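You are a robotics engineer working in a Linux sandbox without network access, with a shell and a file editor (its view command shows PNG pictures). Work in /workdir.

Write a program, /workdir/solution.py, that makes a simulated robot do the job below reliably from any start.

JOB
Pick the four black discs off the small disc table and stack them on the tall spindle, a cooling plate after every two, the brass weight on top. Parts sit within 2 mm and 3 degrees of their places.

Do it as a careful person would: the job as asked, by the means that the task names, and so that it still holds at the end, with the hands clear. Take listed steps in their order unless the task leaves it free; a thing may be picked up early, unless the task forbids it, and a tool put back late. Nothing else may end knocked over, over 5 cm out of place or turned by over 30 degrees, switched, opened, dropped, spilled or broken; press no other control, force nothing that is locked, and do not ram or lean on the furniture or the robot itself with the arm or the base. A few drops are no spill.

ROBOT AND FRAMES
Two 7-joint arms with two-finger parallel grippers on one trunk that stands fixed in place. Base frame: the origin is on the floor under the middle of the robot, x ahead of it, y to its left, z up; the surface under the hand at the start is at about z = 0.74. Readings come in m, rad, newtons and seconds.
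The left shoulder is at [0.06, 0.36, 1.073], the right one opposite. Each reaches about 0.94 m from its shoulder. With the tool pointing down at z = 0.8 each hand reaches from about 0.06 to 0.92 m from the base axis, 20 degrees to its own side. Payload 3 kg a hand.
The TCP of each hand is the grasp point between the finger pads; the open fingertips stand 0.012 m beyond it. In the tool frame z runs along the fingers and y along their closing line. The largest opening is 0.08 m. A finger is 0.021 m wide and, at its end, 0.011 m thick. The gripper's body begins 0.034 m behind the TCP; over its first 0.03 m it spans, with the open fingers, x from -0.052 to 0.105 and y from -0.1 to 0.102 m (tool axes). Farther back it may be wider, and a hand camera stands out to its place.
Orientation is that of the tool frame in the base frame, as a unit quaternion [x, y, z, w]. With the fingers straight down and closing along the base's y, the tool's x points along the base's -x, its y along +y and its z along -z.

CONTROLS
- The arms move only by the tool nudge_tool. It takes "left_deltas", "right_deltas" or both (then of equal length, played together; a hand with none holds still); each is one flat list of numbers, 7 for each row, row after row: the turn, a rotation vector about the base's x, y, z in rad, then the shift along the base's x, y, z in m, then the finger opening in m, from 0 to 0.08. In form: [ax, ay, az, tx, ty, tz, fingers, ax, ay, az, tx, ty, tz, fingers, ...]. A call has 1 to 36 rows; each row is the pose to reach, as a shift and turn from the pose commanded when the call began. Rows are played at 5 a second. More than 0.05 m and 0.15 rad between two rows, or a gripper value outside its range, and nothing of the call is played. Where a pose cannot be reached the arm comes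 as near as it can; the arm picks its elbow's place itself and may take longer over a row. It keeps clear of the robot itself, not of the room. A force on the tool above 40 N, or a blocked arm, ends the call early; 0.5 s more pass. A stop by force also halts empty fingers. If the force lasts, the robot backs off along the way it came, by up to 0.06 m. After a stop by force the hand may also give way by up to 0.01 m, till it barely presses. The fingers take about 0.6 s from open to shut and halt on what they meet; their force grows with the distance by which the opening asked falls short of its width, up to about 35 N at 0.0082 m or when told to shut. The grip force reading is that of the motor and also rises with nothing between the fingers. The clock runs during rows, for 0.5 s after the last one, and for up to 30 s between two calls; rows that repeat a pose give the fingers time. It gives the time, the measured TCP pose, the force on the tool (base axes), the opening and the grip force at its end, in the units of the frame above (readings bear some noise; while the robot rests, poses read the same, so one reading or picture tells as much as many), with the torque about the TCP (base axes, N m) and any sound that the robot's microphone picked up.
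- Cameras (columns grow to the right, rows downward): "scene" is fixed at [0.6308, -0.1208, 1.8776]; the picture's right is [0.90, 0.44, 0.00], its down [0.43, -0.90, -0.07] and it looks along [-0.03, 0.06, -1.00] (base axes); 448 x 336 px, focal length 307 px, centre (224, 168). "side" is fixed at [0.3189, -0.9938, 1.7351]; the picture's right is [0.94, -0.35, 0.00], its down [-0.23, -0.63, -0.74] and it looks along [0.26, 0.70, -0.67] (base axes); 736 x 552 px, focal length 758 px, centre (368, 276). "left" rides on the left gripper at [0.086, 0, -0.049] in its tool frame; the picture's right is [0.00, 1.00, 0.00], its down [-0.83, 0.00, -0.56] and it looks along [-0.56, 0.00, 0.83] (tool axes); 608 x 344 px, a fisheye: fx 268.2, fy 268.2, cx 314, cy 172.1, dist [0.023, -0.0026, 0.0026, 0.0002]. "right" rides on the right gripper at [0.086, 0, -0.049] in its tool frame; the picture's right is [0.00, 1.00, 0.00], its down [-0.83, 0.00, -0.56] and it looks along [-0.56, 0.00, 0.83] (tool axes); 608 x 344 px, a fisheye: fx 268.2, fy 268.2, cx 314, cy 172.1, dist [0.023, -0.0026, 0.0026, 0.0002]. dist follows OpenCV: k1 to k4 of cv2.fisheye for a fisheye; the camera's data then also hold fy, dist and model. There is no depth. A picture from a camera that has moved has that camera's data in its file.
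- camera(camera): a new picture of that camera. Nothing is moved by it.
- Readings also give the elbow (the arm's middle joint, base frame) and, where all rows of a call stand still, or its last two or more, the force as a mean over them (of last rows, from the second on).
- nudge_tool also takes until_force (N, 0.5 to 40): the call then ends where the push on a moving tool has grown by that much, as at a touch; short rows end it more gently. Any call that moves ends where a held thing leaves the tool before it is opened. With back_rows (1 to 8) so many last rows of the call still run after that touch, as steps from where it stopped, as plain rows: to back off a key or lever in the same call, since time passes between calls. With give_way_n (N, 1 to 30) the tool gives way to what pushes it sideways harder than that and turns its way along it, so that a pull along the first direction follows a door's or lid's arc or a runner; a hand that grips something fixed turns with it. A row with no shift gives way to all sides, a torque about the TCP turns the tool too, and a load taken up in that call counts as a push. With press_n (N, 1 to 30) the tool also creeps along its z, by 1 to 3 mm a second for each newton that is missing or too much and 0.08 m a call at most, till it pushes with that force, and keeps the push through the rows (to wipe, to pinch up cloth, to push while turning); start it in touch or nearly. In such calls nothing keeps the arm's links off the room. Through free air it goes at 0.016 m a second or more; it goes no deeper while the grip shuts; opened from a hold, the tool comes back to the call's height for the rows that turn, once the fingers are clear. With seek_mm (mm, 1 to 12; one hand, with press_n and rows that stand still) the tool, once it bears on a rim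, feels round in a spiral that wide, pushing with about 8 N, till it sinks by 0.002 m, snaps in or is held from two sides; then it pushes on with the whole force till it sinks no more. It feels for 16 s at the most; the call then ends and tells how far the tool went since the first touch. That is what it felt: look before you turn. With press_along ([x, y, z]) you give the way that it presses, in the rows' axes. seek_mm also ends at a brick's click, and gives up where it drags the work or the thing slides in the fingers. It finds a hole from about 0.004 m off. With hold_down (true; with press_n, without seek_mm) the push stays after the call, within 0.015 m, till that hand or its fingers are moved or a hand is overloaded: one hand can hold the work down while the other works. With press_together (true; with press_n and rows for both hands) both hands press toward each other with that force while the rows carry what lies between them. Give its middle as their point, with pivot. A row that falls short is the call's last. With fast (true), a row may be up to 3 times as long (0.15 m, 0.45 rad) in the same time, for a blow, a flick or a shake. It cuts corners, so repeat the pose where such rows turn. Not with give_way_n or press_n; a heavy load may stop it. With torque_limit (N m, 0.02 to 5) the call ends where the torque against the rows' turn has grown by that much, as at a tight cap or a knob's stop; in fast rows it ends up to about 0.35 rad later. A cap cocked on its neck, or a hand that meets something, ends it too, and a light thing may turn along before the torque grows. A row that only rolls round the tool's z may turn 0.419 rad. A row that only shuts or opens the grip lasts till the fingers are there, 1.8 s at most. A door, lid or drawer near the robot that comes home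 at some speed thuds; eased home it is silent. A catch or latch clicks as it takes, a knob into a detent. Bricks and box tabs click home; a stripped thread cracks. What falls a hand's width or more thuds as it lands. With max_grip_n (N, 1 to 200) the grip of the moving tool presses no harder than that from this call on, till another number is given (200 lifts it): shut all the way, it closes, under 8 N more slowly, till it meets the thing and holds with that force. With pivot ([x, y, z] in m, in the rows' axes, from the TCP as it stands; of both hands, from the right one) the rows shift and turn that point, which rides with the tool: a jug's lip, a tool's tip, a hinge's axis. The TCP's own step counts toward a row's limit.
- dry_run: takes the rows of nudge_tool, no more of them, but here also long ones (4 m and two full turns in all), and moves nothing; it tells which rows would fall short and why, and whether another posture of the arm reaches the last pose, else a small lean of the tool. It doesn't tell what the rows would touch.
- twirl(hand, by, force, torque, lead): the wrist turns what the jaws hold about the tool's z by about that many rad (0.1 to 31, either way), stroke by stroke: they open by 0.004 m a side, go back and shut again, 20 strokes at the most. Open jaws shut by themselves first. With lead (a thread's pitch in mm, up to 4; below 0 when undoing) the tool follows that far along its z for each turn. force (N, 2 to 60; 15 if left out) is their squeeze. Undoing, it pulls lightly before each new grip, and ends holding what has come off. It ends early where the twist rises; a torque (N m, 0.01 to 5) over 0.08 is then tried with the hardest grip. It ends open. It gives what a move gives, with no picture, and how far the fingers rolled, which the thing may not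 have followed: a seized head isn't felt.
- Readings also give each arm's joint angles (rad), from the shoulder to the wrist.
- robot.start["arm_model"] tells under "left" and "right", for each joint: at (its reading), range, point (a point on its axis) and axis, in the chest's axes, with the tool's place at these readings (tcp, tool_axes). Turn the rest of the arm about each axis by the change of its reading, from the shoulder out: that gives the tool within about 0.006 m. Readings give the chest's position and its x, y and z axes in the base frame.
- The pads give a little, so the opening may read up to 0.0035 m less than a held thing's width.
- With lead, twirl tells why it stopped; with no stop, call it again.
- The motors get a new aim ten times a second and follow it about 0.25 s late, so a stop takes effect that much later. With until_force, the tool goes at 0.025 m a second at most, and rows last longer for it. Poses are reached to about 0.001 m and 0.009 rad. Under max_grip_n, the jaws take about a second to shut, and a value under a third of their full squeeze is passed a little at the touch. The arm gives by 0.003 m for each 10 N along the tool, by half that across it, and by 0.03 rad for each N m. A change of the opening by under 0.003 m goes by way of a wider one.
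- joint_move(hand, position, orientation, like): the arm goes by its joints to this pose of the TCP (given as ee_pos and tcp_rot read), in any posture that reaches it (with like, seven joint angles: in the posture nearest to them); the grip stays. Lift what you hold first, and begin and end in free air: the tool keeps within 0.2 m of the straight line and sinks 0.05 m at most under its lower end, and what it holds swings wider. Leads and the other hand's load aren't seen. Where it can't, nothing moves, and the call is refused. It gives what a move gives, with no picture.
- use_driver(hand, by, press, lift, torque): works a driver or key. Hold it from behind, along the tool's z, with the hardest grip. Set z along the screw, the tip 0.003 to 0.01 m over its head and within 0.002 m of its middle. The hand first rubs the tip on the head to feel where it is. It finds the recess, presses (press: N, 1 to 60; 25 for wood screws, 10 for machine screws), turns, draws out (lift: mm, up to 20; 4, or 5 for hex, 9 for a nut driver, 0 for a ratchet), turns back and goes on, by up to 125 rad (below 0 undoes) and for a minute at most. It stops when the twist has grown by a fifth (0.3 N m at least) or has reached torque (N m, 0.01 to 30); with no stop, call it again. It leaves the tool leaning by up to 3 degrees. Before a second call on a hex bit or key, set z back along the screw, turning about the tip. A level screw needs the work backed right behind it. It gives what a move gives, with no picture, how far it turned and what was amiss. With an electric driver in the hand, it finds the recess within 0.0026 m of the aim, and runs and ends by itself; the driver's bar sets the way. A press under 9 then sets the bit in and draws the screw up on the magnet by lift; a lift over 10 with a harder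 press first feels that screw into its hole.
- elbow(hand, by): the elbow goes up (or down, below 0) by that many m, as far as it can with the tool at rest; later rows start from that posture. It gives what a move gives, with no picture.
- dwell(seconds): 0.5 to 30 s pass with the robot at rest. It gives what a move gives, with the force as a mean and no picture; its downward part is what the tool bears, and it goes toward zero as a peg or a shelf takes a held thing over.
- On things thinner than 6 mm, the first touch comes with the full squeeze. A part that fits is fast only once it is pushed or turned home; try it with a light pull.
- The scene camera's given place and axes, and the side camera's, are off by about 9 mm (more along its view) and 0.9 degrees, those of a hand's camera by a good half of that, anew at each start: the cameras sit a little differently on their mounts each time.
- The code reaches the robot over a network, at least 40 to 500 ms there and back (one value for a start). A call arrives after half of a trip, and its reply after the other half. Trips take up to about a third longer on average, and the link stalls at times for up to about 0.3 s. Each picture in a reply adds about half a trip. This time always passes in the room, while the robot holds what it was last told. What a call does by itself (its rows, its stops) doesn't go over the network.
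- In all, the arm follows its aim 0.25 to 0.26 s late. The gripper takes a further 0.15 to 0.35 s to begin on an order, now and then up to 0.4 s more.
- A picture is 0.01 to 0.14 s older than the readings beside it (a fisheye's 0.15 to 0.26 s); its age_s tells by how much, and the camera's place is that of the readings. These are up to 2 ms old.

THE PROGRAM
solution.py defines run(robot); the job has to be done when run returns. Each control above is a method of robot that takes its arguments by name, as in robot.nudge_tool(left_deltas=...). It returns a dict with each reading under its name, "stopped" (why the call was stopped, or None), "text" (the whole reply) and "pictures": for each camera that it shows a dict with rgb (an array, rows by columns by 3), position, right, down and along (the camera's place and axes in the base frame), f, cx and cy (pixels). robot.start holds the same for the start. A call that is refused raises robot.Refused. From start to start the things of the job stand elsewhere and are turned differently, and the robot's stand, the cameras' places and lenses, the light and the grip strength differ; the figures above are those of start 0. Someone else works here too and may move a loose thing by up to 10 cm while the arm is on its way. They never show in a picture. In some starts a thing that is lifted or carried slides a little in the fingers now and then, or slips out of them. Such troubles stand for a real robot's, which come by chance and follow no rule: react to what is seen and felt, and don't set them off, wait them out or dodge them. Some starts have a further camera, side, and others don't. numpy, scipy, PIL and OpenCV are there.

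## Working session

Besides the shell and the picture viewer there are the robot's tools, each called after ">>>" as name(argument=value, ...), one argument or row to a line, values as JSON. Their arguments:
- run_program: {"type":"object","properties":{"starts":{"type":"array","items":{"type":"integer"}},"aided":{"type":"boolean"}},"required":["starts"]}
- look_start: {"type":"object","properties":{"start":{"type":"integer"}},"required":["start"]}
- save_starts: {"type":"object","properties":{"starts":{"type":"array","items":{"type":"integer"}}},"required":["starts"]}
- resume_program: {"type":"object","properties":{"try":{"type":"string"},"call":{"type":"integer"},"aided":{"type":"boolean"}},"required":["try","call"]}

Start 0 reads:
time: 0.0
left_ee_pos: [0.5272, 0.2092, 1.0699]
left_tcp_rot: [0.0, 1.0, 0.0, 0.0]
left_contact_force: [0.7, 1.1, 0.6]
left_torque: [0.02, 0.02, 0.01]
left_opening: 0.0801
left_finger_force: 0.1
left_joint angles: [0.218, -0.168, 0.089, 2.262, 0.017, 1.045, 0.298]
left_elbow: [0.0871, 0.3497, 1.4009]
right_ee_pos: [0.5985, -0.296, 1.1356]
right_tcp_rot: [0.0, 1.0, -0.001, 0.0]
right_contact_force: [-0.3, 0.6, -0.3]
right_torque: [0.0, -0.05, 0.02]
right_opening: 0.0797
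right_finger_force: 0.1
right_joint angles: [0.093, -0.058, 0.026, 1.967, 0.002, 1.23, 0.117]
right_elbow: [0.1238, -0.353, 1.3909]
chest position: [0.0004, -0.0008, 1.0726]
chest axes: [[1.0, 0.0004, 0.0], [-0.0004, 1.0, 0.0], [0.0, 0.0, 1.0]]
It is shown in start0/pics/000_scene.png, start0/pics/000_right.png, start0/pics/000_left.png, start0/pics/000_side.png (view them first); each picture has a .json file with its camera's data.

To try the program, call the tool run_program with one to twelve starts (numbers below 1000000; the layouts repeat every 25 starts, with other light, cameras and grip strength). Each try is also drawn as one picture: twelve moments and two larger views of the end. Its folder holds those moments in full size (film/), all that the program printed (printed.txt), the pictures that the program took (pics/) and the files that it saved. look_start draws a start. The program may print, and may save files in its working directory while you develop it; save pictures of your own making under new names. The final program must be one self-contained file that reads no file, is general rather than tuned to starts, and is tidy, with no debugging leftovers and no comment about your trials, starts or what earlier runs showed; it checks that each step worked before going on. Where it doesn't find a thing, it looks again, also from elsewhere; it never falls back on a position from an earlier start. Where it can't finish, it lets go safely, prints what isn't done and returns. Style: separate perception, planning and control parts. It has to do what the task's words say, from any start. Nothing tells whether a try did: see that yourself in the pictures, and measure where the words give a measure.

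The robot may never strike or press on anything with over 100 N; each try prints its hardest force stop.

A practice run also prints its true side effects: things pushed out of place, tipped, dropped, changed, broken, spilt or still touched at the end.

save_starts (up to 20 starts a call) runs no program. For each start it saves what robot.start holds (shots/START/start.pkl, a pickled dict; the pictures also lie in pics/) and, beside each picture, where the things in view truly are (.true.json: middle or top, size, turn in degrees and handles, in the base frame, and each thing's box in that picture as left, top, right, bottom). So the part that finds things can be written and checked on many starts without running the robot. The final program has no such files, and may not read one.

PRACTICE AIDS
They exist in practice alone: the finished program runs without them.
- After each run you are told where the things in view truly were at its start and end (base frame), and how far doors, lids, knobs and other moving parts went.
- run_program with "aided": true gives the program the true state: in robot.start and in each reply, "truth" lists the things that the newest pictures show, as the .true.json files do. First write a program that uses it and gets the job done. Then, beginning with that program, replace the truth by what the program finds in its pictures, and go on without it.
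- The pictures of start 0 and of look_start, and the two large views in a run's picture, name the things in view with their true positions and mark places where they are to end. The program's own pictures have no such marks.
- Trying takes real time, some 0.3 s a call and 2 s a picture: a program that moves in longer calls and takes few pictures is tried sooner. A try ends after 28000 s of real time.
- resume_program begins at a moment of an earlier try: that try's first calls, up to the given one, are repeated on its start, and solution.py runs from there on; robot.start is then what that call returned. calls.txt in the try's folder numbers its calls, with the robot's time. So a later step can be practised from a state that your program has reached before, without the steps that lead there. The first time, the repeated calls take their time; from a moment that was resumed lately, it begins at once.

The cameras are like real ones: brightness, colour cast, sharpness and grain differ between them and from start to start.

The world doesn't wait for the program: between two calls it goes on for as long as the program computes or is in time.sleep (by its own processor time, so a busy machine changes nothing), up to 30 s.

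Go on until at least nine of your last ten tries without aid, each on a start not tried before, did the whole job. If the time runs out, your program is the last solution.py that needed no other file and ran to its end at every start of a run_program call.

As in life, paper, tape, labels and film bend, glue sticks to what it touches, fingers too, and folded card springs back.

```bash
cd /workdir; ls -laR . | head -50; for f in start0/pics/*.json; do echo $f; cat $f; echo; done; nproc; python3 -V
```

```text
.:
total 16
drwxr-xr-x  4 agent agent 4096 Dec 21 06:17 .
drwxr-xr-x 22 root  root  4096 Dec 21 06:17 ..
drwxr-xr-x  2 agent agent 4096 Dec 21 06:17 pics
drwxr-xr-x  3 agent agent 4096 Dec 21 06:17 start0

./pics:
total 8
drwxr-xr-x 2 agent agent 4096 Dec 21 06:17 .
drwxr-xr-x 4 agent agent 4096 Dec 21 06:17 ..

./start0:
total 12
drwxr-xr-x 3 agent agent 4096 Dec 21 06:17 .
drwxr-xr-x 4 agent agent 4096 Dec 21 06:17 ..
drwxr-xr-x 2 agent agent 4096 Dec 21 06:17 pics

./start0/pics:
total 1272
drwxr-xr-x 2 agent agent   4096 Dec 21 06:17 .
drwxr-xr-x 3 agent agent   4096 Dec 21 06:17 ..
-rw-r--r-- 1 agent agent    268 Jan  1  1970 000_left.json
-rw-r--r-- 1 agent agent 258205 Jan  1  1970 000_left.png
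-rw-r--r-- 1 agent agent    271 Jan  1  1970 000_right.json
-rw-r--r-- 1 agent agent 273746 Jan  1  1970 000_right.png
-rw-r--r-- 1 agent agent    195 Jan  1  1970 000_scene.json
-rw-r--r-- 1 agent agent 224512 Jan  1  1970 000_scene.png
-rw-r--r-- 1 agent agent    199 Jan  1  1970 000_side.json
-rw-r--r-- 1 agent agent 512302 Jan  1  1970 000_side.png
start0/pics/000_left.json
{"position": [0.4412, 0.2103, 1.1191], "right": [-0.002, 1.0, -0.0006], "down": [0.8265, 0.0019, 0.563], "along": [0.563, 0.0007, -0.8265], "f": 268.2, "cx": 314.0, "cy": 172.1, "fy": 268.2, "dist": [0.023, -0.0026, 0.0026, 0.0002], "model": "fisheye", "age_s": 0.206}
start0/pics/000_right.json
{"position": [0.514, -0.2944, 1.1848], "right": [-0.0013, 1.0, -0.0005], "down": [0.8269, 0.0014, 0.5624], "along": [0.5624, 0.0003, -0.8269], "f": 268.2, "cx": 314.0, "cy": 172.1, "fy": 268.2, "dist": [0.023, -0.0026, 0.0026, 0.0002], "model": "fisheye", "age_s": 0.201}
start0/pics/000_scene.json
{"position": [0.6308, -0.1208, 1.8776], "right": [0.8999, 0.4361, 0.0], "down": [0.435, -0.8976, -0.071], "along": [-0.031, 0.0639, -0.9975], "f": 306.8, "cx": 224.0, "cy": 168.0, "age_s": 0.107}
start0/pics/000_side.json
{"position": [0.3189, -0.9938, 1.7351], "right": [0.9367, -0.3502, 0.0], "down": [-0.2337, -0.6251, -0.7448], "along": [0.2608, 0.6976, -0.6673], "f": 758.3, "cx": 368.0, "cy": 276.0, "age_s": 0.121}
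2
Python 3.13.15
```

View /workdir/start0/pics/000_scene.png

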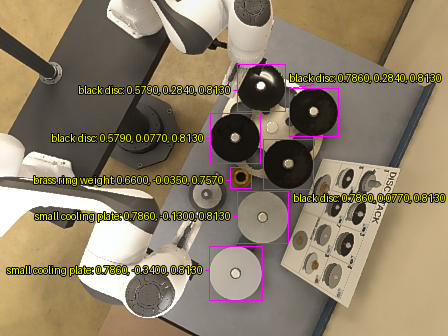

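View /workdir/start0/pics/000_side.png

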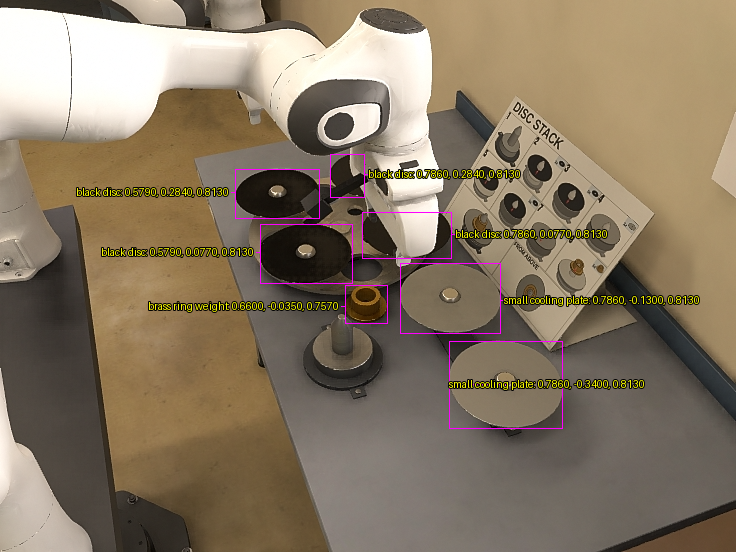

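View /workdir/start0/pics/000_left.png

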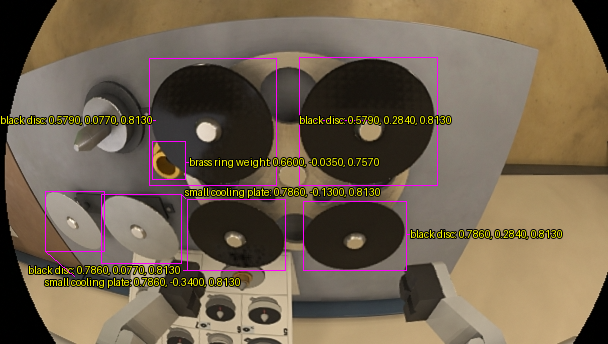

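View /workdir/start0/pics/000_right.png

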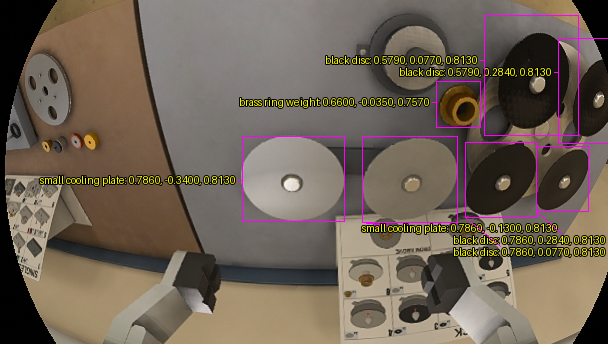

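>>> save_starts(
  starts=[0,1,2,3,4,5,6,7,8,9,10,11,12,13,14,15,16,17,18,19],
)

```text
shots/0: start.pkl, pics/000_scene.true.json, pics/000_right.true.json, pics/000_left.true.json, pics/000_side.true.json
shots/1: start.pkl, pics/000_scene.true.json, pics/000_right.true.json, pics/000_left.true.json, pics/000_side.true.json
shots/2: start.pkl, pics/000_scene.true.json, pics/000_right.true.json, pics/000_left.true.json, pics/000_side.true.json
shots/3: start.pkl, pics/000_scene.true.json, pics/000_right.true.json, pics/000_left.true.json, pics/000_side.true.json
shots/4: start.pkl, pics/000_scene.true.json, pics/000_right.true.json, pics/000_left.true.json, pics/000_side.true.json
shots/5: start.pkl, pics/000_scene.true.json, pics/000_right.true.json, pics/000_left.true.json, pics/000_side.true.json
shots/6: start.pkl, pics/000_scene.true.json, pics/000_right.true.json, pics/000_left.true.json, pics/000_side.true.json
shots/7: start.pkl, pics/000_scene.true.json, pics/000_right.true.json, pics/000_left.true.json, pics/000_side.true.json
shots/8: start.pkl, pics/000_scene.true.json, pics/000_right.true.json, pics/000_left.true.json, pics/000_side.true.json
shots/9: start.pkl, pics/000_scene.true.json, pics/000_right.true.json, pics/000_left.true.json, pics/000_side.true.json
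shots/10: start.pkl, pics/000_scene.true.json, pics/000_right.true.json, pics/000_left.true.json, pics/000_side.true.json
shots/11: start.pkl, pics/000_scene.true.json, pics/000_right.true.json, pics/000_left.true.json, pics/000_side.true.json
shots/12: start.pkl, pics/000_scene.true.json, pics/000_right.true.json, pics/000_left.true.json, pics/000_side.true.json
shots/13: start.pkl, pics/000_scene.true.json, pics/000_right.true.json, pics/000_left.true.json, pics/000_side.true.json
shots/14: start.pkl, pics/000_scene.true.json, pics/000_right.true.json, pics/000_left.true.json, pics/000_side.true.json
shots/15: start.pkl, pics/000_scene.true.json, pics/000_right.true.json, pics/000_left.true.json, pics/000_side.true.json
shots/16: start.pkl, pics/000_scene.true.json, pics/000_right.true.json, pics/000_left.true.json, pics/000_side.true.json
shots/17: start.pkl, pics/000_scene.true.json, pics/000_right.true.json, pics/000_left.true.json, pics/000_side.true.json
shots/18: start.pkl, pics/000_scene.true.json, pics/000_right.true.json, pics/000_left.true.json, pics/000_side.true.json
shots/19: start.pkl, pics/000_scene.true.json, pics/000_right.true.json, pics/000_left.true.json, pics/000_side.true.json
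```

>>> look_start(
  start=1,
)

```text
time: 0.0
left_ee_pos: [0.5374, 0.3436, 1.0796]
left_tcp_rot: [0.0, 1.0, 0.001, 0.0]
left_contact_force: [-0.1, 0.0, 0.6]
left_torque: [0.01, 0.01, -0.05]
left_opening: 0.0799
left_finger_force: 0.0
left_joint angles: [0.012, -0.215, 0.021, 2.29, 0.005, 1.066, 0.03]
left_elbow: [0.0741, 0.3598, 1.3991]
right_ee_pos: [0.6188, -0.1442, 1.0965]
right_tcp_rot: [0.0, 1.0, 0.0, 0.001]
right_contact_force: [0.3, -0.7, 0.5]
right_torque: [-0.01, 0.03, -0.01]
right_opening: 0.08
right_finger_force: 0.1
right_joint angles: [0.283, 0.138, 0.089, 1.827, -0.014, 1.176, 0.375]
right_elbow: [0.1784, -0.3182, 1.3747]
chest position: [-0.0004, 0.0012, 1.0728]
chest axes: [[1.0, 0.0, 0.0], [0.0, 1.0, 0.0], [0.0, 0.0, 1.0]]
pictures: runs/002_start1/pics/000_scene.png, runs/002_start1/pics/000_right.png, runs/002_start1/pics/000_left.png, runs/002_start1/pics/000_side.png
```

```bash
cd /workdir; ls shots/0 shots/0/pics; cat shots/0/pics/000_scene.true.json; echo; cat shots/1/pics/000_scene.true.json; python3 -c "
import pickle
d=pickle.load(open('shots/0/start.pkl','rb'))
for k,v in d.items():
    if k=='pictures':
        for c,p in v.items(): print(c,{a:(b if a!='rgb' else b.shape) for a,b in p.items()})
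    else: print(k,v)
"
```

```text
shots/0:
pics
start.pkl

shots/0/pics:
000_left.json
000_left.png
000_left.true.json
000_right.json
000_right.png
000_right.true.json
000_scene.json
000_scene.png
000_scene.true.json
000_side.json
000_side.png
000_side.true.json
{"time_s": 0.0, "things": [{"name": "black disc", "centre": [0.579, 0.284, 0.813], "size": [0.175, 0.175, 0.002], "yaw": -90.0, "tilt": 0, "foot_top_z": [0.812, 0.814], "box": [237, 64, 285, 111]}, {"name": "black disc", "centre": [0.579, 0.077, 0.813], "size": [0.175, 0.175, 0.002], "yaw": -90.0, "tilt": 0, "foot_top_z": [0.812, 0.814], "box": [210, 113, 260, 163]}, {"name": "small cooling plate", "centre": [0.786, -0.13, 0.813], "size": [0.178, 0.178, 0.003], "yaw": -90.0, "tilt": 0, "foot_top_z": [0.812, 0.815], "box": [237, 191, 288, 243]}, {"name": "black disc", "centre": [0.786, 0.284, 0.813], "size": [0.175, 0.175, 0.002], "yaw": -90.0, "tilt": 0, "foot_top_z": [0.812, 0.814], "box": [289, 88, 338, 136]}, {"name": "black disc", "centre": [0.786, 0.077, 0.813], "size": [0.175, 0.175, 0.002], "yaw": -90.0, "tilt": 0, "foot_top_z": [0.812, 0.814], "box": [263, 139, 313, 189]}, {"name": "small cooling plate", "centre": [0.786, -0.34, 0.813], "size": [0.178, 0.178, 0.003], "yaw": -90.0, "tilt": 0, "foot_top_z": [0.812, 0.815], "box": [209, 246, 262, 300]}, {"name": "brass ring weight", "centre": [0.66, -0.035, 0.757], "size": [0.08, 0.08, 0.034], "yaw": -172.0, "tilt": 0, "foot_top_z": [0.74, 0.774], "box": [230, 167, 251, 188]}]}
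{"time_s": 0.0, "things": [{"name": "black disc", "centre": [0.629, 0.383, 0.813], "size": [0.175, 0.175, 0.002], "yaw": -90.0, "tilt": 0, "foot_top_z": [0.812, 0.814], "box": [89, 263, 169, 324]}, {"name": "black disc", "centre": [0.629, 0.176, 0.813], "size": [0.175, 0.175, 0.002], "yaw": -90.0, "tilt": 0, "foot_top_z": [0.812, 0.814], "box": [165, 205, 243, 283]}, {"name": "small cooling plate", "centre": [0.836, -0.03, 0.813], "size": [0.178, 0.178, 0.003], "yaw": -90.0, "tilt": 0, "foot_top_z": [0.812, 0.815], "box": [181, 89, 255, 158]}, {"name": "black disc", "centre": [0.836, 0.383, 0.813], "size": [0.175, 0.175, 0.002], "yaw": -90.0, "tilt": 0, "foot_top_z": [0.812, 0.814], "box": [38, 192, 115, 269]}, {"name": "black disc", "centre": [0.836, 0.176, 0.813], "size": [0.175, 0.175, 0.002], "yaw": -90.0, "tilt": 0, "foot_top_z": [0.812, 0.814], "box": [112, 139, 187, 211]}, {"name": "small cooling plate", "centre": [0.836, -0.24, 0.813], "size": [0.178, 0.178, 0.003], "yaw": -90.0, "tilt": 0, "foot_top_z": [0.812, 0.815], "box": [248, 41, 320, 106]}, {"name": "brass ring weight", "centre": [0.745, -0.178, 0.757], "size": [0.08, 0.08, 0.034], "yaw": 58.0, "tilt": 0, "foot_top_z": [0.74, 0.774], "box": [270, 109, 301, 139]}]}stopped None
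text time: 0.0
left_ee_pos: [0.5272, 0.2092, 1.0699]
left_tcp_rot: [0.0, 1.0, 0.0, 0.0]
left_contact_force: [0.7, 1.1, 0.6]
left_torque: [0.02, 0.02, 0.01]
left_opening: 0.0801
left_finger_force: 0.1
left_joint angles: [0.218, -0.168, 0.089, 2.262, 0.017, 1.045, 0.298]
left_elbow: [0.0871, 0.3497, 1.4009]
right_ee_pos: [0.5985, -0.296, 1.1356]
right_tcp_rot: [0.0, 1.0, -0.001, 0.0]
right_contact_force: [-0.3, 0.6, -0.3]
right_torque: [0.0, -0.05, 0.02]
right_opening: 0.0797
right_finger_force: 0.1
right_joint angles: [0.093, -0.058, 0.026, 1.967, 0.002, 1.23, 0.117]
right_elbow: [0.1238, -0.353, 1.3909]
chest position: [0.0004, -0.0008, 1.0726]
chest axes: [[1.0, 0.0004, 0.0], [-0.0004, 1.0, 0.0], [0.0, 0.0, 1.0]]
time 0.0
left_ee_pos [0.5272, 0.2092, 1.0699]
left_tcp_rot [0.0, 1.0, 0.0, 0.0]
left_contact_force [0.7, 1.1, 0.6]
left_torque [0.02, 0.02, 0.01]
left_opening 0.0801
left_finger_force 0.1
left_joint angles [0.218, -0.168, 0.089, 2.262, 0.017, 1.045, 0.298]
left_elbow [0.0871, 0.3497, 1.4009]
right_ee_pos [0.5985, -0.296, 1.1356]
right_tcp_rot [0.0, 1.0, -0.001, 0.0]
right_contact_force [-0.3, 0.6, -0.3]
right_torque [0.0, -0.05, 0.02]
right_opening 0.0797
right_finger_force 0.1
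right_joint angles [0.093, -0.058, 0.026, 1.967, 0.002, 1.23, 0.117]
right_elbow [0.1238, -0.353, 1.3909]
chest position [0.0004, -0.0008, 1.0726]
chest axes [[1.0, 0.0004, 0.0], [-0.0004, 1.0, 0.0], [0.0, 0.0, 1.0]]
scene {'position': array([ 0.6308, -0.1208,  1.8776]), 'right': array([0.8999, 0.4361, 0.    ]), 'down': array([ 0.435 , -0.8976, -0.071 ]), 'along': array([-0.031 ,  0.0639, -0.9975]), 'f': 306.8, 'cx': 224.0, 'cy': 168.0, 'age_s': 0.107, 'rgb': (336, 448, 3)}
right {'position': array([ 0.514 , -0.2944,  1.1848]), 'right': array([-1.3e-03,  1.0e+00, -5.0e-04]), 'down': array([0.8269, 0.0014, 0.5624]), 'along': array([ 5.624e-01,  3.000e-04, -8.269e-01]), 'f': 268.2, 'cx': 314.0, 'cy': 172.1, 'fy': 268.2, 'dist': array([ 0.023 , -0.0026,  0.0026,  0.0002]), 'model': 'fisheye', 'age_s': 0.201, 'rgb': (344, 608, 3)}
left {'position': array([0.4412, 0.2103, 1.1191]), 'right': array([-2.e-03,  1.e+00, -6.e-04]), 'down': array([0.8265, 0.0019, 0.563 ]), 'along': array([ 5.630e-01,  7.000e-04, -8.265e-01]), 'f': 268.2, 'cx': 314.0, 'cy': 172.1, 'fy': 268.2, 'dist': array([ 0.023 , -0.0026,  0.0026,  0.0002]), 'model': 'fisheye', 'age_s': 0.206, 'rgb': (344, 608, 3)}
side {'position': array([ 0.3189, -0.9938,  1.7351]), 'right': array([ 0.9367, -0.3502,  0.    ]), 'down': array([-0.2337, -0.6251, -0.7448]), 'along': array([ 0.2608,  0.6976, -0.6673]), 'f': 758.3, 'cx': 368.0, 'cy': 276.0, 'age_s': 0.121, 'rgb': (552, 736, 3)}
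```

View /workdir/runs/002_start1/pics/000_side.png

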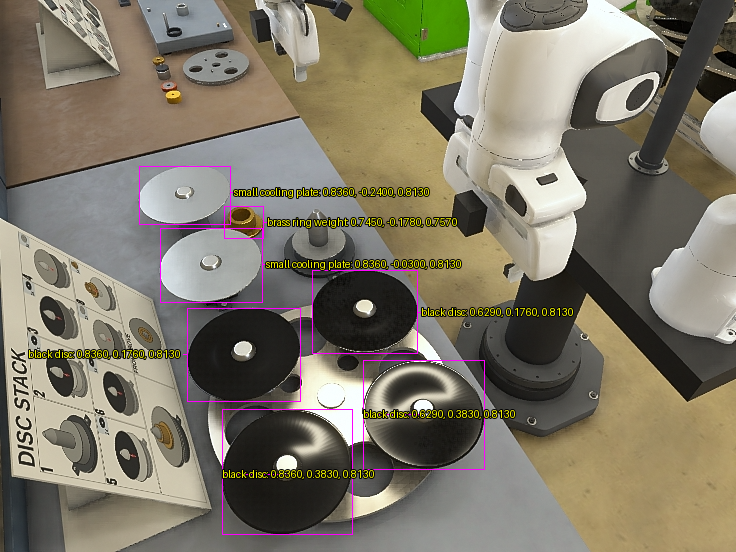

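View /workdir/shots/0/pics/000_side.png

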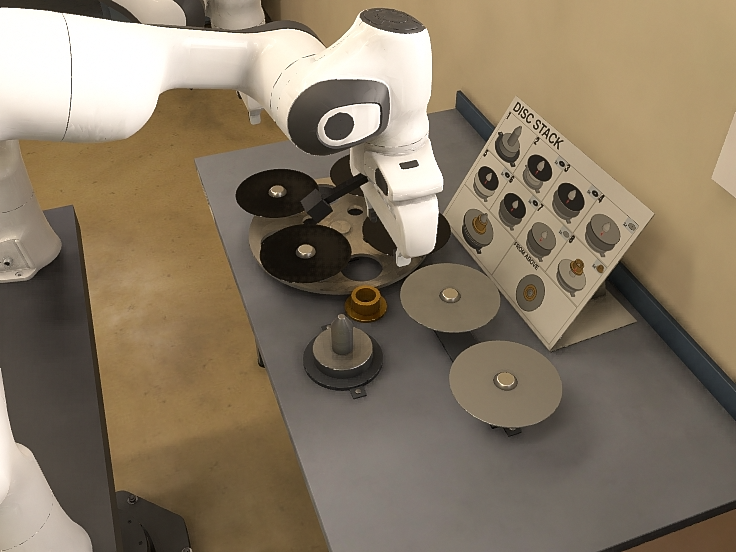

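>>> save_starts(
  starts=[20,21,22,23,24,25,26,27,28,29,30,31,32,33,34,35,36,37,38,39],
)

```text
shots/20: start.pkl, pics/000_scene.true.json, pics/000_right.true.json, pics/000_left.true.json, pics/000_side.true.json
shots/21: start.pkl, pics/000_scene.true.json, pics/000_right.true.json, pics/000_left.true.json, pics/000_side.true.json
shots/22: start.pkl, pics/000_scene.true.json, pics/000_right.true.json, pics/000_left.true.json, pics/000_side.true.json
shots/23: start.pkl, pics/000_scene.true.json, pics/000_right.true.json, pics/000_left.true.json, pics/000_side.true.json
shots/24: start.pkl, pics/000_scene.true.json, pics/000_right.true.json, pics/000_left.true.json, pics/000_side.true.json
shots/25: start.pkl, pics/000_scene.true.json, pics/000_right.true.json, pics/000_left.true.json, pics/000_side.true.json
shots/26: start.pkl, pics/000_scene.true.json, pics/000_right.true.json, pics/000_left.true.json, pics/000_side.true.json
shots/27: start.pkl, pics/000_scene.true.json, pics/000_right.true.json, pics/000_left.true.json, pics/000_side.true.json
shots/28: start.pkl, pics/000_scene.true.json, pics/000_right.true.json, pics/000_left.true.json, pics/000_side.true.json
shots/29: start.pkl, pics/000_scene.true.json, pics/000_right.true.json, pics/000_left.true.json, pics/000_side.true.json
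shots/30: start.pkl, pics/000_scene.true.json, pics/000_right.true.json, pics/000_left.true.json, pics/000_side.true.json
shots/31: start.pkl, pics/000_scene.true.json, pics/000_right.true.json, pics/000_left.true.json, pics/000_side.true.json
shots/32: start.pkl, pics/000_scene.true.json, pics/000_right.true.json, pics/000_left.true.json, pics/000_side.true.json
shots/33: start.pkl, pics/000_scene.true.json, pics/000_right.true.json, pics/000_left.true.json, pics/000_side.true.json
shots/34: start.pkl, pics/000_scene.true.json, pics/000_right.true.json, pics/000_left.true.json, pics/000_side.true.json
shots/35: start.pkl, pics/000_scene.true.json, pics/000_right.true.json, pics/000_left.true.json, pics/000_side.true.json
shots/36: start.pkl, pics/000_scene.true.json, pics/000_right.true.json, pics/000_left.true.json, pics/000_side.true.json
shots/37: start.pkl, pics/000_scene.true.json, pics/000_right.true.json, pics/000_left.true.json, pics/000_side.true.json
shots/38: start.pkl, pics/000_scene.true.json, pics/000_right.true.json, pics/000_left.true.json, pics/000_side.true.json
shots/39: start.pkl, pics/000_scene.true.json, pics/000_right.true.json, pics/000_left.true.json, pics/000_side.true.json
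```

```bash
cd /workdir; mkdir -p tmp; python3 -c "
import json,glob,os
for s in range(20):
    th={}
    for f in glob.glob(f'shots/{s}/pics/*.true.json'):
        for t in json.load(open(f))['things']:
            th[(t['name'],tuple(t['centre']))]=t
    print(s, [os.path.basename(f)[4:-10] for f in glob.glob(f'shots/{s}/pics/*.true.json')])
    for k in sorted(th): print('   ',k,th[k]['size'],th[k]['yaw'],th[k]['foot_top_z'])
" | head -170
python3 -c "
from PIL import Image
im=Image.open('shots/0/pics/000_side.png')
im.crop((430,80,670,360)).resize((960,1120),Image.LANCZOS).save('tmp/card.png')
im.crop((220,150,580,450)).resize((1440,1200),Image.LANCZOS).save('tmp/z.png')
"
```

```text
0 ['side', 'scene', 'right', 'left']
    ('black disc', (0.579, 0.077, 0.813)) [0.175, 0.175, 0.002] -90.0 [0.812, 0.814]
    ('black disc', (0.579, 0.284, 0.813)) [0.175, 0.175, 0.002] -90.0 [0.812, 0.814]
    ('black disc', (0.786, 0.077, 0.813)) [0.175, 0.175, 0.002] -90.0 [0.812, 0.814]
    ('black disc', (0.786, 0.284, 0.813)) [0.175, 0.175, 0.002] -90.0 [0.812, 0.814]
    ('brass ring weight', (0.66, -0.035, 0.757)) [0.08, 0.08, 0.034] -172.0 [0.74, 0.774]
    ('small cooling plate', (0.786, -0.34, 0.813)) [0.178, 0.178, 0.003] -90.0 [0.812, 0.815]
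    ('small cooling plate', (0.786, -0.13, 0.813)) [0.178, 0.178, 0.003] -90.0 [0.812, 0.815]
1 ['side', 'scene', 'right', 'left']
    ('black disc', (0.629, 0.176, 0.813)) [0.175, 0.175, 0.002] -90.0 [0.812, 0.814]
    ('black disc', (0.629, 0.383, 0.813)) [0.175, 0.175, 0.002] -90.0 [0.812, 0.814]
    ('black disc', (0.836, 0.176, 0.813)) [0.175, 0.175, 0.002] -90.0 [0.812, 0.814]
    ('black disc', (0.836, 0.383, 0.813)) [0.175, 0.175, 0.002] -90.0 [0.812, 0.814]
    ('brass ring weight', (0.745, -0.178, 0.757)) [0.08, 0.08, 0.034] 58.0 [0.74, 0.774]
    ('small cooling plate', (0.836, -0.24, 0.813)) [0.178, 0.178, 0.003] -90.0 [0.812, 0.815]
    ('small cooling plate', (0.836, -0.03, 0.813)) [0.178, 0.178, 0.003] -90.0 [0.812, 0.815]
2 ['side', 'scene', 'right', 'left']
    ('black disc', (0.529, 0.077, 0.813)) [0.175, 0.175, 0.002] -90.0 [0.812, 0.814]
    ('black disc', (0.529, 0.284, 0.813)) [0.175, 0.175, 0.002] -90.0 [0.812, 0.814]
    ('black disc', (0.736, 0.077, 0.813)) [0.175, 0.175, 0.002] -90.0 [0.812, 0.814]
    ('black disc', (0.736, 0.284, 0.813)) [0.175, 0.175, 0.002] -90.0 [0.812, 0.814]
    ('brass ring weight', (0.462, -0.277, 0.757)) [0.08, 0.08, 0.034] 68.0 [0.74, 0.774]
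    ('small cooling plate', (0.736, -0.34, 0.813)) [0.178, 0.178, 0.003] -90.0 [0.812, 0.815]
    ('small cooling plate', (0.736, -0.13, 0.813)) [0.178, 0.178, 0.003] -90.0 [0.812, 0.815]
3 ['side', 'scene', 'right', 'left']
    ('black disc', (0.629, 0.027, 0.813)) [0.175, 0.175, 0.002] -90.0 [0.812, 0.814]
    ('black disc', (0.629, 0.234, 0.813)) [0.175, 0.175, 0.002] -90.0 [0.812, 0.814]
    ('black disc', (0.836, 0.027, 0.813)) [0.175, 0.175, 0.002] -90.0 [0.812, 0.814]
    ('black disc', (0.836, 0.234, 0.813)) [0.175, 0.175, 0.002] -90.0 [0.812, 0.814]
    ('brass ring weight', (0.628, -0.374, 0.757)) [0.08, 0.08, 0.034] 96.0 [0.74, 0.774]
    ('small cooling plate', (0.836, -0.39, 0.813)) [0.178, 0.178, 0.003] -90.0 [0.812, 0.815]
    ('small cooling plate', (0.836, -0.18, 0.813)) [0.178, 0.178, 0.003] -90.0 [0.812, 0.815]
4 ['side', 'scene', 'right', 'left']
    ('black disc', (0.529, 0.176, 0.813)) [0.175, 0.175, 0.002] -90.0 [0.812, 0.814]
    ('black disc', (0.529, 0.383, 0.813)) [0.175, 0.175, 0.002] -90.0 [0.812, 0.814]
    ('black disc', (0.736, 0.176, 0.813)) [0.175, 0.175, 0.002] -90.0 [0.812, 0.814]
    ('black disc', (0.736, 0.383, 0.813)) [0.175, 0.175, 0.002] -90.0 [0.812, 0.814]
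    ('brass ring weight', (0.44, -0.196, 0.757)) [0.08, 0.08, 0.034] 176.0 [0.74, 0.774]
    ('small cooling plate', (0.736, -0.24, 0.813)) [0.178, 0.178, 0.003] -90.0 [0.812, 0.815]
    ('small cooling plate', (0.736, -0.03, 0.813)) [0.178, 0.178, 0.003] -90.0 [0.812, 0.815]
5 ['side', 'scene', 'right', 'left']
    ('black disc', (0.629, 0.177, 0.813)) [0.175, 0.175, 0.002] -90.0 [0.812, 0.814]
    ('black disc', (0.629, 0.384, 0.813)) [0.175, 0.175, 0.002] -90.0 [0.812, 0.814]
    ('black disc', (0.836, 0.177, 0.813)) [0.175, 0.175, 0.002] -90.0 [0.812, 0.814]
    ('black disc', (0.836, 0.384, 0.813)) [0.175, 0.175, 0.002] -90.0 [0.812, 0.814]
    ('brass ring weight', (0.736, -0.356, 0.757)) [0.08, 0.08, 0.034] -134.0 [0.74, 0.774]
    ('small cooling plate', (0.836, -0.24, 0.813)) [0.178, 0.178, 0.003] -90.0 [0.812, 0.815]
    ('small cooling plate', (0.836, -0.03, 0.813)) [0.178, 0.178, 0.003] -90.0 [0.812, 0.815]
6 ['side', 'scene', 'right', 'left']
    ('black disc', (0.629, 0.177, 0.813)) [0.175, 0.175, 0.002] -90.0 [0.812, 0.814]
    ('black disc', (0.629, 0.384, 0.813)) [0.175, 0.175, 0.002] -90.0 [0.812, 0.814]
    ('black disc', (0.836, 0.177, 0.813)) [0.175, 0.175, 0.002] -90.0 [0.812, 0.814]
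    ('black disc', (0.836, 0.384, 0.813)) [0.175, 0.175, 0.002] -90.0 [0.812, 0.814]
    ('brass ring weight', (0.616, -0.219, 0.757)) [0.08, 0.08, 0.034] -127.0 [0.74, 0.774]
    ('small cooling plate', (0.836, -0.24, 0.813)) [0.178, 0.178, 0.003] -90.0 [0.812, 0.815]
    ('small cooling plate', (0.836, -0.03, 0.813)) [0.178, 0.178, 0.003] -90.0 [0.812, 0.815]
7 ['side', 'scene', 'right', 'left']
    ('black disc', (0.529, 0.177, 0.813)) [0.175, 0.175, 0.002] -90.0 [0.812, 0.814]
    ('black disc', (0.529, 0.384, 0.813)) [0.175, 0.175, 0.002] -90.0 [0.812, 0.814]
    ('black disc', (0.736, 0.177, 0.813)) [0.175, 0.175, 0.002] -90.0 [0.812, 0.814]
    ('black disc', (0.736, 0.384, 0.813)) [0.175, 0.175, 0.002] -90.0 [0.812, 0.814]
    ('brass ring weight', (0.603, 0.047, 0.757)) [0.08, 0.08, 0.034] 31.0 [0.74, 0.774]
    ('small cooling plate', (0.736, -0.24, 0.813)) [0.178, 0.178, 0.003] -90.0 [0.812, 0.815]
    ('small cooling plate', (0.736, -0.03, 0.813)) [0.178, 0.178, 0.003] -90.0 [0.812, 0.815]
8 ['side', 'scene', 'right', 'left']
    ('black disc', (0.529, 0.076, 0.813)) [0.175, 0.175, 0.002] -90.0 [0.812, 0.814]
    ('black disc', (0.529, 0.283, 0.813)) [0.175, 0.175, 0.002] -90.0 [0.812, 0.814]
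    ('black disc', (0.736, 0.076, 0.813)) [0.175, 0.175, 0.002] -90.0 [0.812, 0.814]
    ('black disc', (0.736, 0.283, 0.813)) [0.175, 0.175, 0.002] -90.0 [0.812, 0.814]
    ('brass ring weight', (0.609, -0.05, 0.757)) [0.08, 0.08, 0.034] 150.0 [0.74, 0.774]
    ('small cooling plate', (0.736, -0.34, 0.813)) [0.178, 0.178, 0.003] -90.0 [0.812, 0.815]
    ('small cooling plate', (0.736, -0.13, 0.813)) [0.178, 0.178, 0.003] -90.0 [0.812, 0.815]
9 ['side', 'scene', 'right', 'left']
    ('black disc', (0.529, 0.127, 0.813)) [0.175, 0.175, 0.002] -90.0 [0.812, 0.814]
    ('black disc', (0.529, 0.334, 0.813)) [0.175, 0.175, 0.002] -90.0 [0.812, 0.814]
    ('black disc', (0.736, 0.127, 0.813)) [0.175, 0.175, 0.002] -90.0 [0.812, 0.814]
    ('black disc', (0.736, 0.334, 0.813)) [0.175, 0.175, 0.002] -90.0 [0.812, 0.814]
    ('brass ring weight', (0.599, -0.335, 0.757)) [0.08, 0.08, 0.034] 172.0 [0.74, 0.774]
    ('small cooling plate', (0.736, -0.29, 0.813)) [0.178, 0.178, 0.003] -90.0 [0.812, 0.815]
    ('small cooling plate', (0.736, -0.08, 0.813)) [0.178, 0.178, 0.003] -90.0 [0.812, 0.815]
10 ['side', 'scene', 'right', 'left']
    ('black disc', (0.529, 0.026, 0.813)) [0.175, 0.175, 0.002] -90.0 [0.812, 0.814]
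    ('black disc', (0.529, 0.233, 0.813)) [0.175, 0.175, 0.002] -90.0 [0.812, 0.814]
    ('black disc', (0.736, 0.026, 0.813)) [0.175, 0.175, 0.002] -90.0 [0.812, 0.814]
    ('black disc', (0.736, 0.233, 0.813)) [0.175, 0.175, 0.002] -90.0 [0.812, 0.814]
    ('brass ring weight', (0.568, -0.465, 0.757)) [0.08, 0.08, 0.034] -60.0 [0.74, 0.774]
    ('small cooling plate', (0.736, -0.39, 0.813)) [0.178, 0.178, 0.003] -90.0 [0.812, 0.815]
    ('small cooling plate', (0.736, -0.18, 0.813)) [0.178, 0.178, 0.003] -90.0 [0.812, 0.815]
11 ['side', 'scene', 'right', 'left']
    ('black disc', (0.579, 0.077, 0.813)) [0.175, 0.175, 0.002] -90.0 [0.812, 0.814]
    ('black disc', (0.579, 0.284, 0.813)) [0.175, 0.175, 0.002] -90.0 [0.812, 0.814]
    ('black disc', (0.786, 0.077, 0.813)) [0.175, 0.175, 0.002] -90.0 [0.812, 0.814]
    ('black disc', (0.786, 0.284, 0.813)) [0.175, 0.175, 0.002] -90.0 [0.812, 0.814]
    ('brass ring weight', (0.687, -0.349, 0.757)) [0.08, 0.08, 0.034] 51.0 [0.74, 0.774]
    ('small cooling plate', (0.786, -0.34, 0.813)) [0.178, 0.178, 0.003] -90.0 [0.812, 0.815]
    ('small cooling plate', (0.786, -0.13, 0.813)) [0.178, 0.178, 0.003] -90.0 [0.812, 0.815]
12 ['side', 'scene', 'right', 'left']
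    ('black disc', (0.629, 0.177, 0.813)) [0.175, 0.175, 0.002] -90.0 [0.812, 0.814]
    ('black disc', (0.629, 0.384, 0.813)) [0.175, 0.175, 0.002] -90.0 [0.812, 0.814]
    ('black disc', (0.836, 0.177, 0.813)) [0.175, 0.175, 0.002] -90.0 [0.812, 0.814]
    ('black disc', (0.836, 0.384, 0.813)) [0.175, 0.175, 0.002] -90.0 [0.812, 0.814]
    ('brass ring weight', (0.646, -0.328, 0.757)) [0.08, 0.08, 0.034] 86.0 [0.74, 0.774]
    ('small cooling plate', (0.836, -0.24, 0.813)) [0.178, 0.178, 0.003] -90.0 [0.812, 0.815]
    ('small cooling plate', (0.836, -0.03, 0.813)) [0.178, 0.178, 0.003] -90.0 [0.812, 0.815]
13 ['side', 'scene', 'right', 'left']
    ('black disc', (0.529, 0.127, 0.813)) [0.175, 0.175, 0.002] -90.0 [0.812, 0.814]
    ('black disc', (0.529, 0.334, 0.813)) [0.175, 0.175, 0.002] -90.0 [0.812, 0.814]
    ('black disc', (0.736, 0.127, 0.813)) [0.175, 0.175, 0.002] -90.0 [0.812, 0.814]
    ('black disc', (0.736, 0.334, 0.813)) [0.175, 0.175, 0.002] -90.0 [0.812, 0.814]
    ('brass ring weight', (0.663, -0.186, 0.757)) [0.08, 0.08, 0.034] 155.0 [0.74, 0.774]
    ('leaflet', (0.979, 0.025, 0.873)) [0.42, 0.193, 0.265] -90.0 [0.74, 1.005]
    ('small cooling plate', (0.736, -0.29, 0.813)) [0.178, 0.178, 0.003] -90.0 [0.812, 0.815]
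    ('small cooling plate', (0.736, -0.08, 0.813)) [0.178, 0.178, 0.003] -90.0 [0.812, 0.815]
14 ['side', 'scene', 'right', 'left']
    ('black disc', (0.629, 0.177, 0.813)) [0.175, 0.175, 0.002] -90.0 [0.812, 0.814]
    ('black disc', (0.629, 0.384, 0.813)) [0.175, 0.175, 0.002] -90.0 [0.812, 0.814]
    ('black disc', (0.836, 0.177, 0.813)) [0.175, 0.175, 0.002] -90.0 [0.812, 0.814]
    ('black disc', (0.836, 0.384, 0.813)) [0.175, 0.175, 0.002] -90.0 [0.812, 0.814]
    ('brass ring weight', (0.673, -0.327, 0.757)) [0.08, 0.08, 0.034] -24.0 [0.74, 0.774]
    ('small cooling plate', (0.836, -0.24, 0.813)) [0.178, 0.178, 0.003] -90.0 [0.812, 0.815]
    ('small cooling plate', (0.836, -0.03, 0.813)) [0.178, 0.178, 0.003] -90.0 [0.812, 0.815]
15 ['side', 'scene', 'right', 'left']
    ('black disc', (0.529, 0.026, 0.813)) [0.175, 0.175, 0.002] -90.0 [0.812, 0.814]
    ('black disc', (0.529, 0.233, 0.813)) [0.175, 0.175, 0.002] -90.0 [0.812, 0.814]
    ('black disc', (0.736, 0.026, 0.813)) [0.175, 0.175, 0.002] -90.0 [0.812, 0.814]
    ('black disc', (0.736, 0.233, 0.813)) [0.175, 0.175, 0.002] -90.0 [0.812, 0.814]
    ('brass ring weight', (0.597, -0.482, 0.757)) [0.08, 0.08, 0.034] 48.0 [0.74, 0.774]
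    ('small cooling plate', (0.736, -0.39, 0.813)) [0.178, 0.178, 0.003] -90.0 [0.812, 0.815]
    ('small cooling plate', (0.736, -0.18, 0.813)) [0.178, 0.178, 0.003] -90.0 [0.812, 0.815]
16 ['side', 'scene', 'right', 'left']
    ('black disc', (0.579, 0.077, 0.813)) [0.175, 0.175, 0.002] -90.0 [0.812, 0.814]
    ('black disc', (0.579, 0.284, 0.813)) [0.175, 0.175, 0.002] -90.0 [0.812, 0.814]
    ('black disc', (0.786, 0.077, 0.813)) [0.175, 0.175, 0.002] -90.0 [0.812, 0.814]
    ('black disc', (0.786, 0.284, 0.813)) [0.175, 0.175, 0.002] -90.0 [0.812, 0.814]
    ('brass ring weight', (0.534, -0.292, 0.757)) [0.08, 0.08, 0.034] -176.0 [0.74, 0.774]
    ('small cooling plate', (0.786, -0.34, 0.813)) [0.178, 0.178, 0.003] -90.0 [0.812, 0.815]
    ('small cooling plate', (0.786, -0.13, 0.813)) [0.178, 0.178, 0.003] -90.0 [0.812, 0.815]
17 ['side', 'scene', 'right', 'left']
    ('black disc', (0.529, 0.177, 0.813)) [0.175, 0.175, 0.002] -90.0 [0.812, 0.814]
    ('black disc', (0.529, 0.384, 0.813)) [0.175, 0.175, 0.002] -90.0 [0.812, 0.814]
    ('black disc', (0.736, 0.177, 0.813)) [0.175, 0.175, 0.002] -90.0 [0.812, 0.814]
    ('black disc', (0.736, 0.384, 0.813)) [0.175, 0.175, 0.002] -90.0 [0.812, 0.814]
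    ('brass ring weight', (0.616, -0.198, 0.757)) [0.08, 0.08, 0.034] 168.0 [0.74, 0.774]
    ('small cooling plate', (0.736, -0.24, 0.813)) [0.178, 0.178, 0.003] -90.0 [0.812, 0.815]
    ('small cooling plate', (0.736, -0.03, 0.813)) [0.178, 0.178, 0.003] -90.0 [0.812, 0.815]
18 ['side', 'scene', 'right', 'left']
    ('black disc', (0.529, 0.127, 0.813)) [0.175, 0.175, 0.002] -90.0 [0.812, 0.814]
    ('black disc', (0.529, 0.334, 0.813)) [0.175, 0.175, 0.002] -90.0 [0.812, 0.814]
    ('black disc', (0.736, 0.127, 0.813)) [0.175, 0.175, 0.002] -90.0 [0.812, 0.814]
    ('black disc', (0.736, 0.334, 0.813)) [0.175, 0.175, 0.002] -90.0 [0.812, 0.814]
    ('brass ring weight', (0.507, -0.325, 0.757)) [0.08, 0.08, 0.034] -30.0 [0.74, 0.774]
    ('small cooling plate', (0.736, -0.29, 0.813)) [0.178, 0.178, 0.003] -90.0 [0.812, 0.815]
    ('small cooling plate', (0.736, -0.08, 0.813)) [0.178, 0.178, 0.003] -90.0 [0.812, 0.815]
19 ['side', 'scene', 'right', 'left']
    ('black disc', (0.529, 0.076, 0.813)) [0.175, 0.175, 0.002] -90.0 [0.812, 0.814]
    ('black disc', (0.529, 0.283, 0.813)) [0.175, 0.175, 0.002] -90.0 [0.812, 0.814]
    ('black disc', (0.736, 0.076, 0.813)) [0.175, 0.175, 0.002] -90.0 [0.812, 0.814]
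    ('black disc', (0.736, 0.283, 0.813)) [0.175, 0.175, 0.002] -90.0 [0.812, 0.814]
    ('brass ring weight', (0.551, -0.337, 0.757)) [0.08, 0.08, 0.034] -35.0 [0.74, 0.774]
    ('small cooling plate', (0.736, -0.34, 0.813)) [0.178, 0.178, 0.003] -90.0 [0.812, 0.815]
    ('small cooling plate', (0.736, -0.13, 0.813)) [0.178, 0.178, 0.003] -90.0 [0.812, 0.815]
```

View /workdir/tmp/card.png

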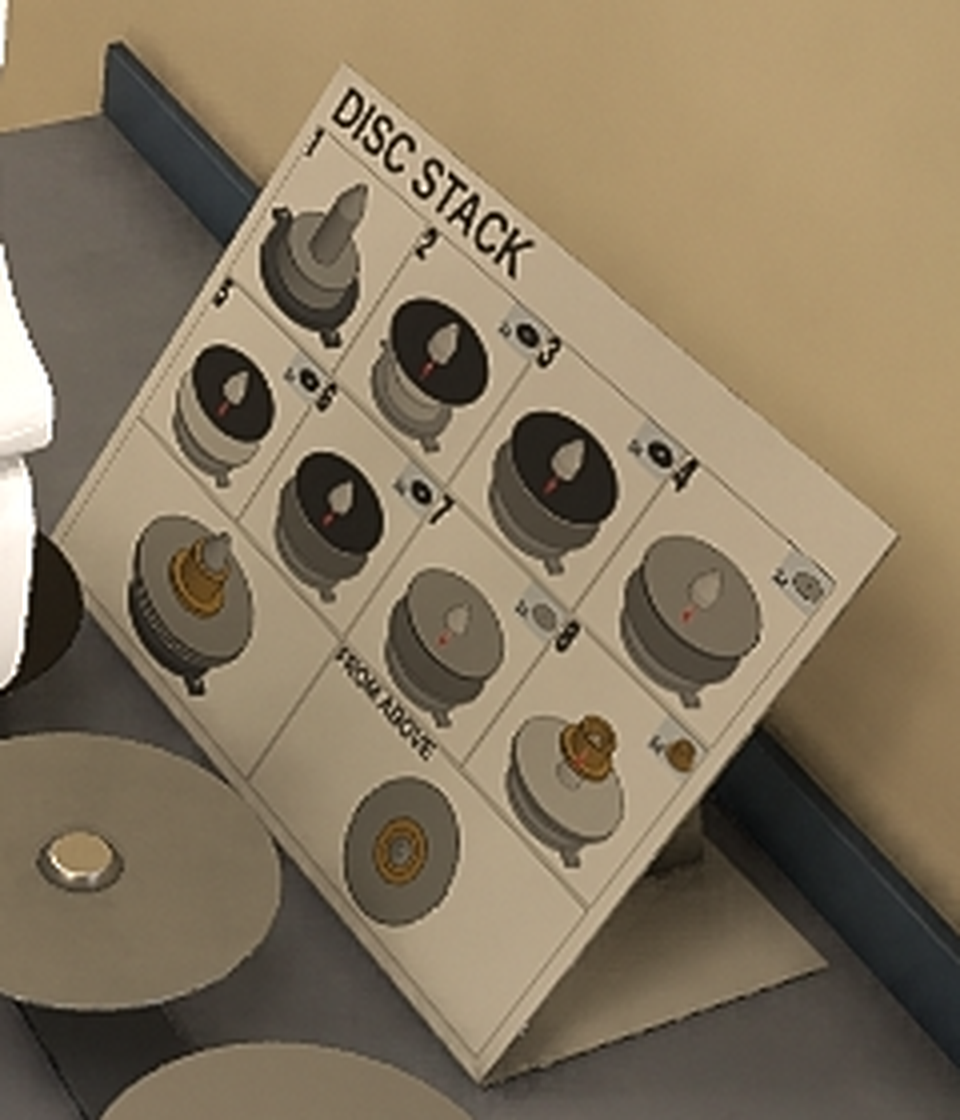

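View /workdir/tmp/z.png

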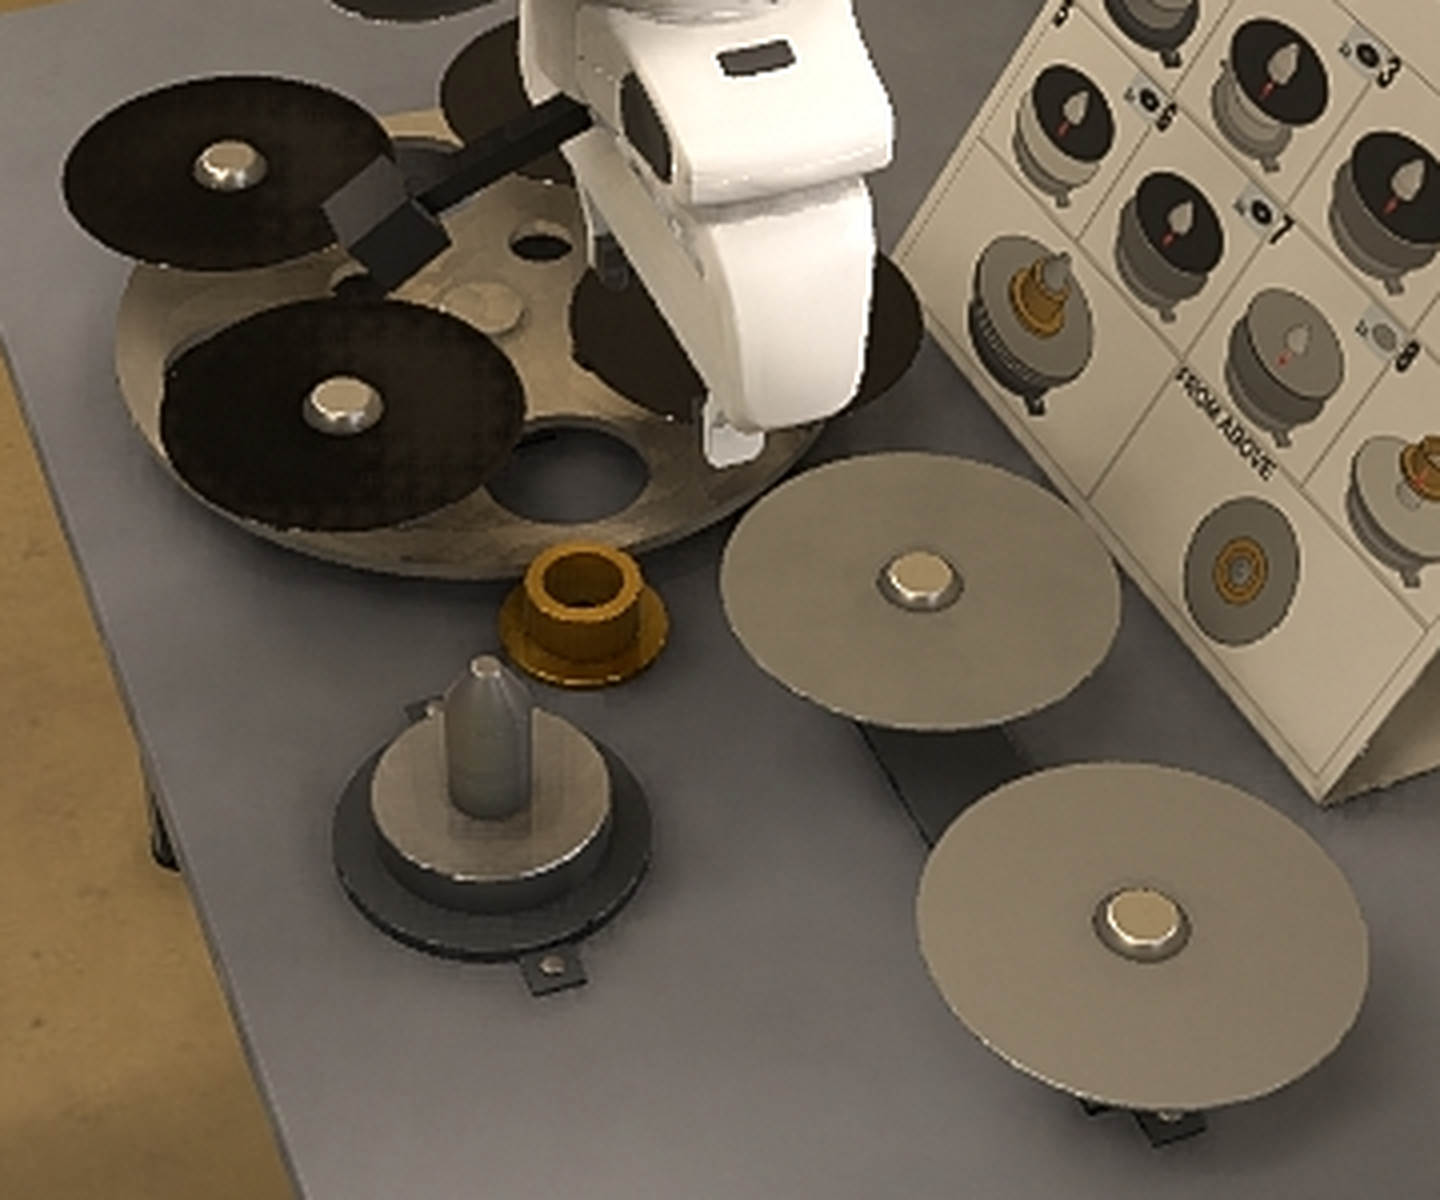

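```bash
cd /workdir; cat > solution.py <<'EOF'
import pickle, numpy as np
def run(robot):
    s=robot.start
    print([k for k in s])
    print(s.get('arm_model'))
    print(s.get('truth'))
    pickle.dump({k:v for k,v in s.items()},open('start_full.pkl','wb'))
    r=robot.dry_run(left_deltas=[0,0,0,0.0,0,-0.1,0.08, 0,-1.2,0,0.0,0,-0.2,0.08])
    print(r['text']); print([k for k in r])
    r=robot.nudge_tool(left_deltas=[0,0,0,0.0,0,0.01,0.08])
    print(r['text']); print([k for k in r], list(r['pictures']))
    r=robot.camera(camera='left')
    print(r['text']); print([k for k in r], list(r['pictures']))
    print([a for a in dir(robot) if not a.startswith('_')])
EOF
```

```text
(no output)
```

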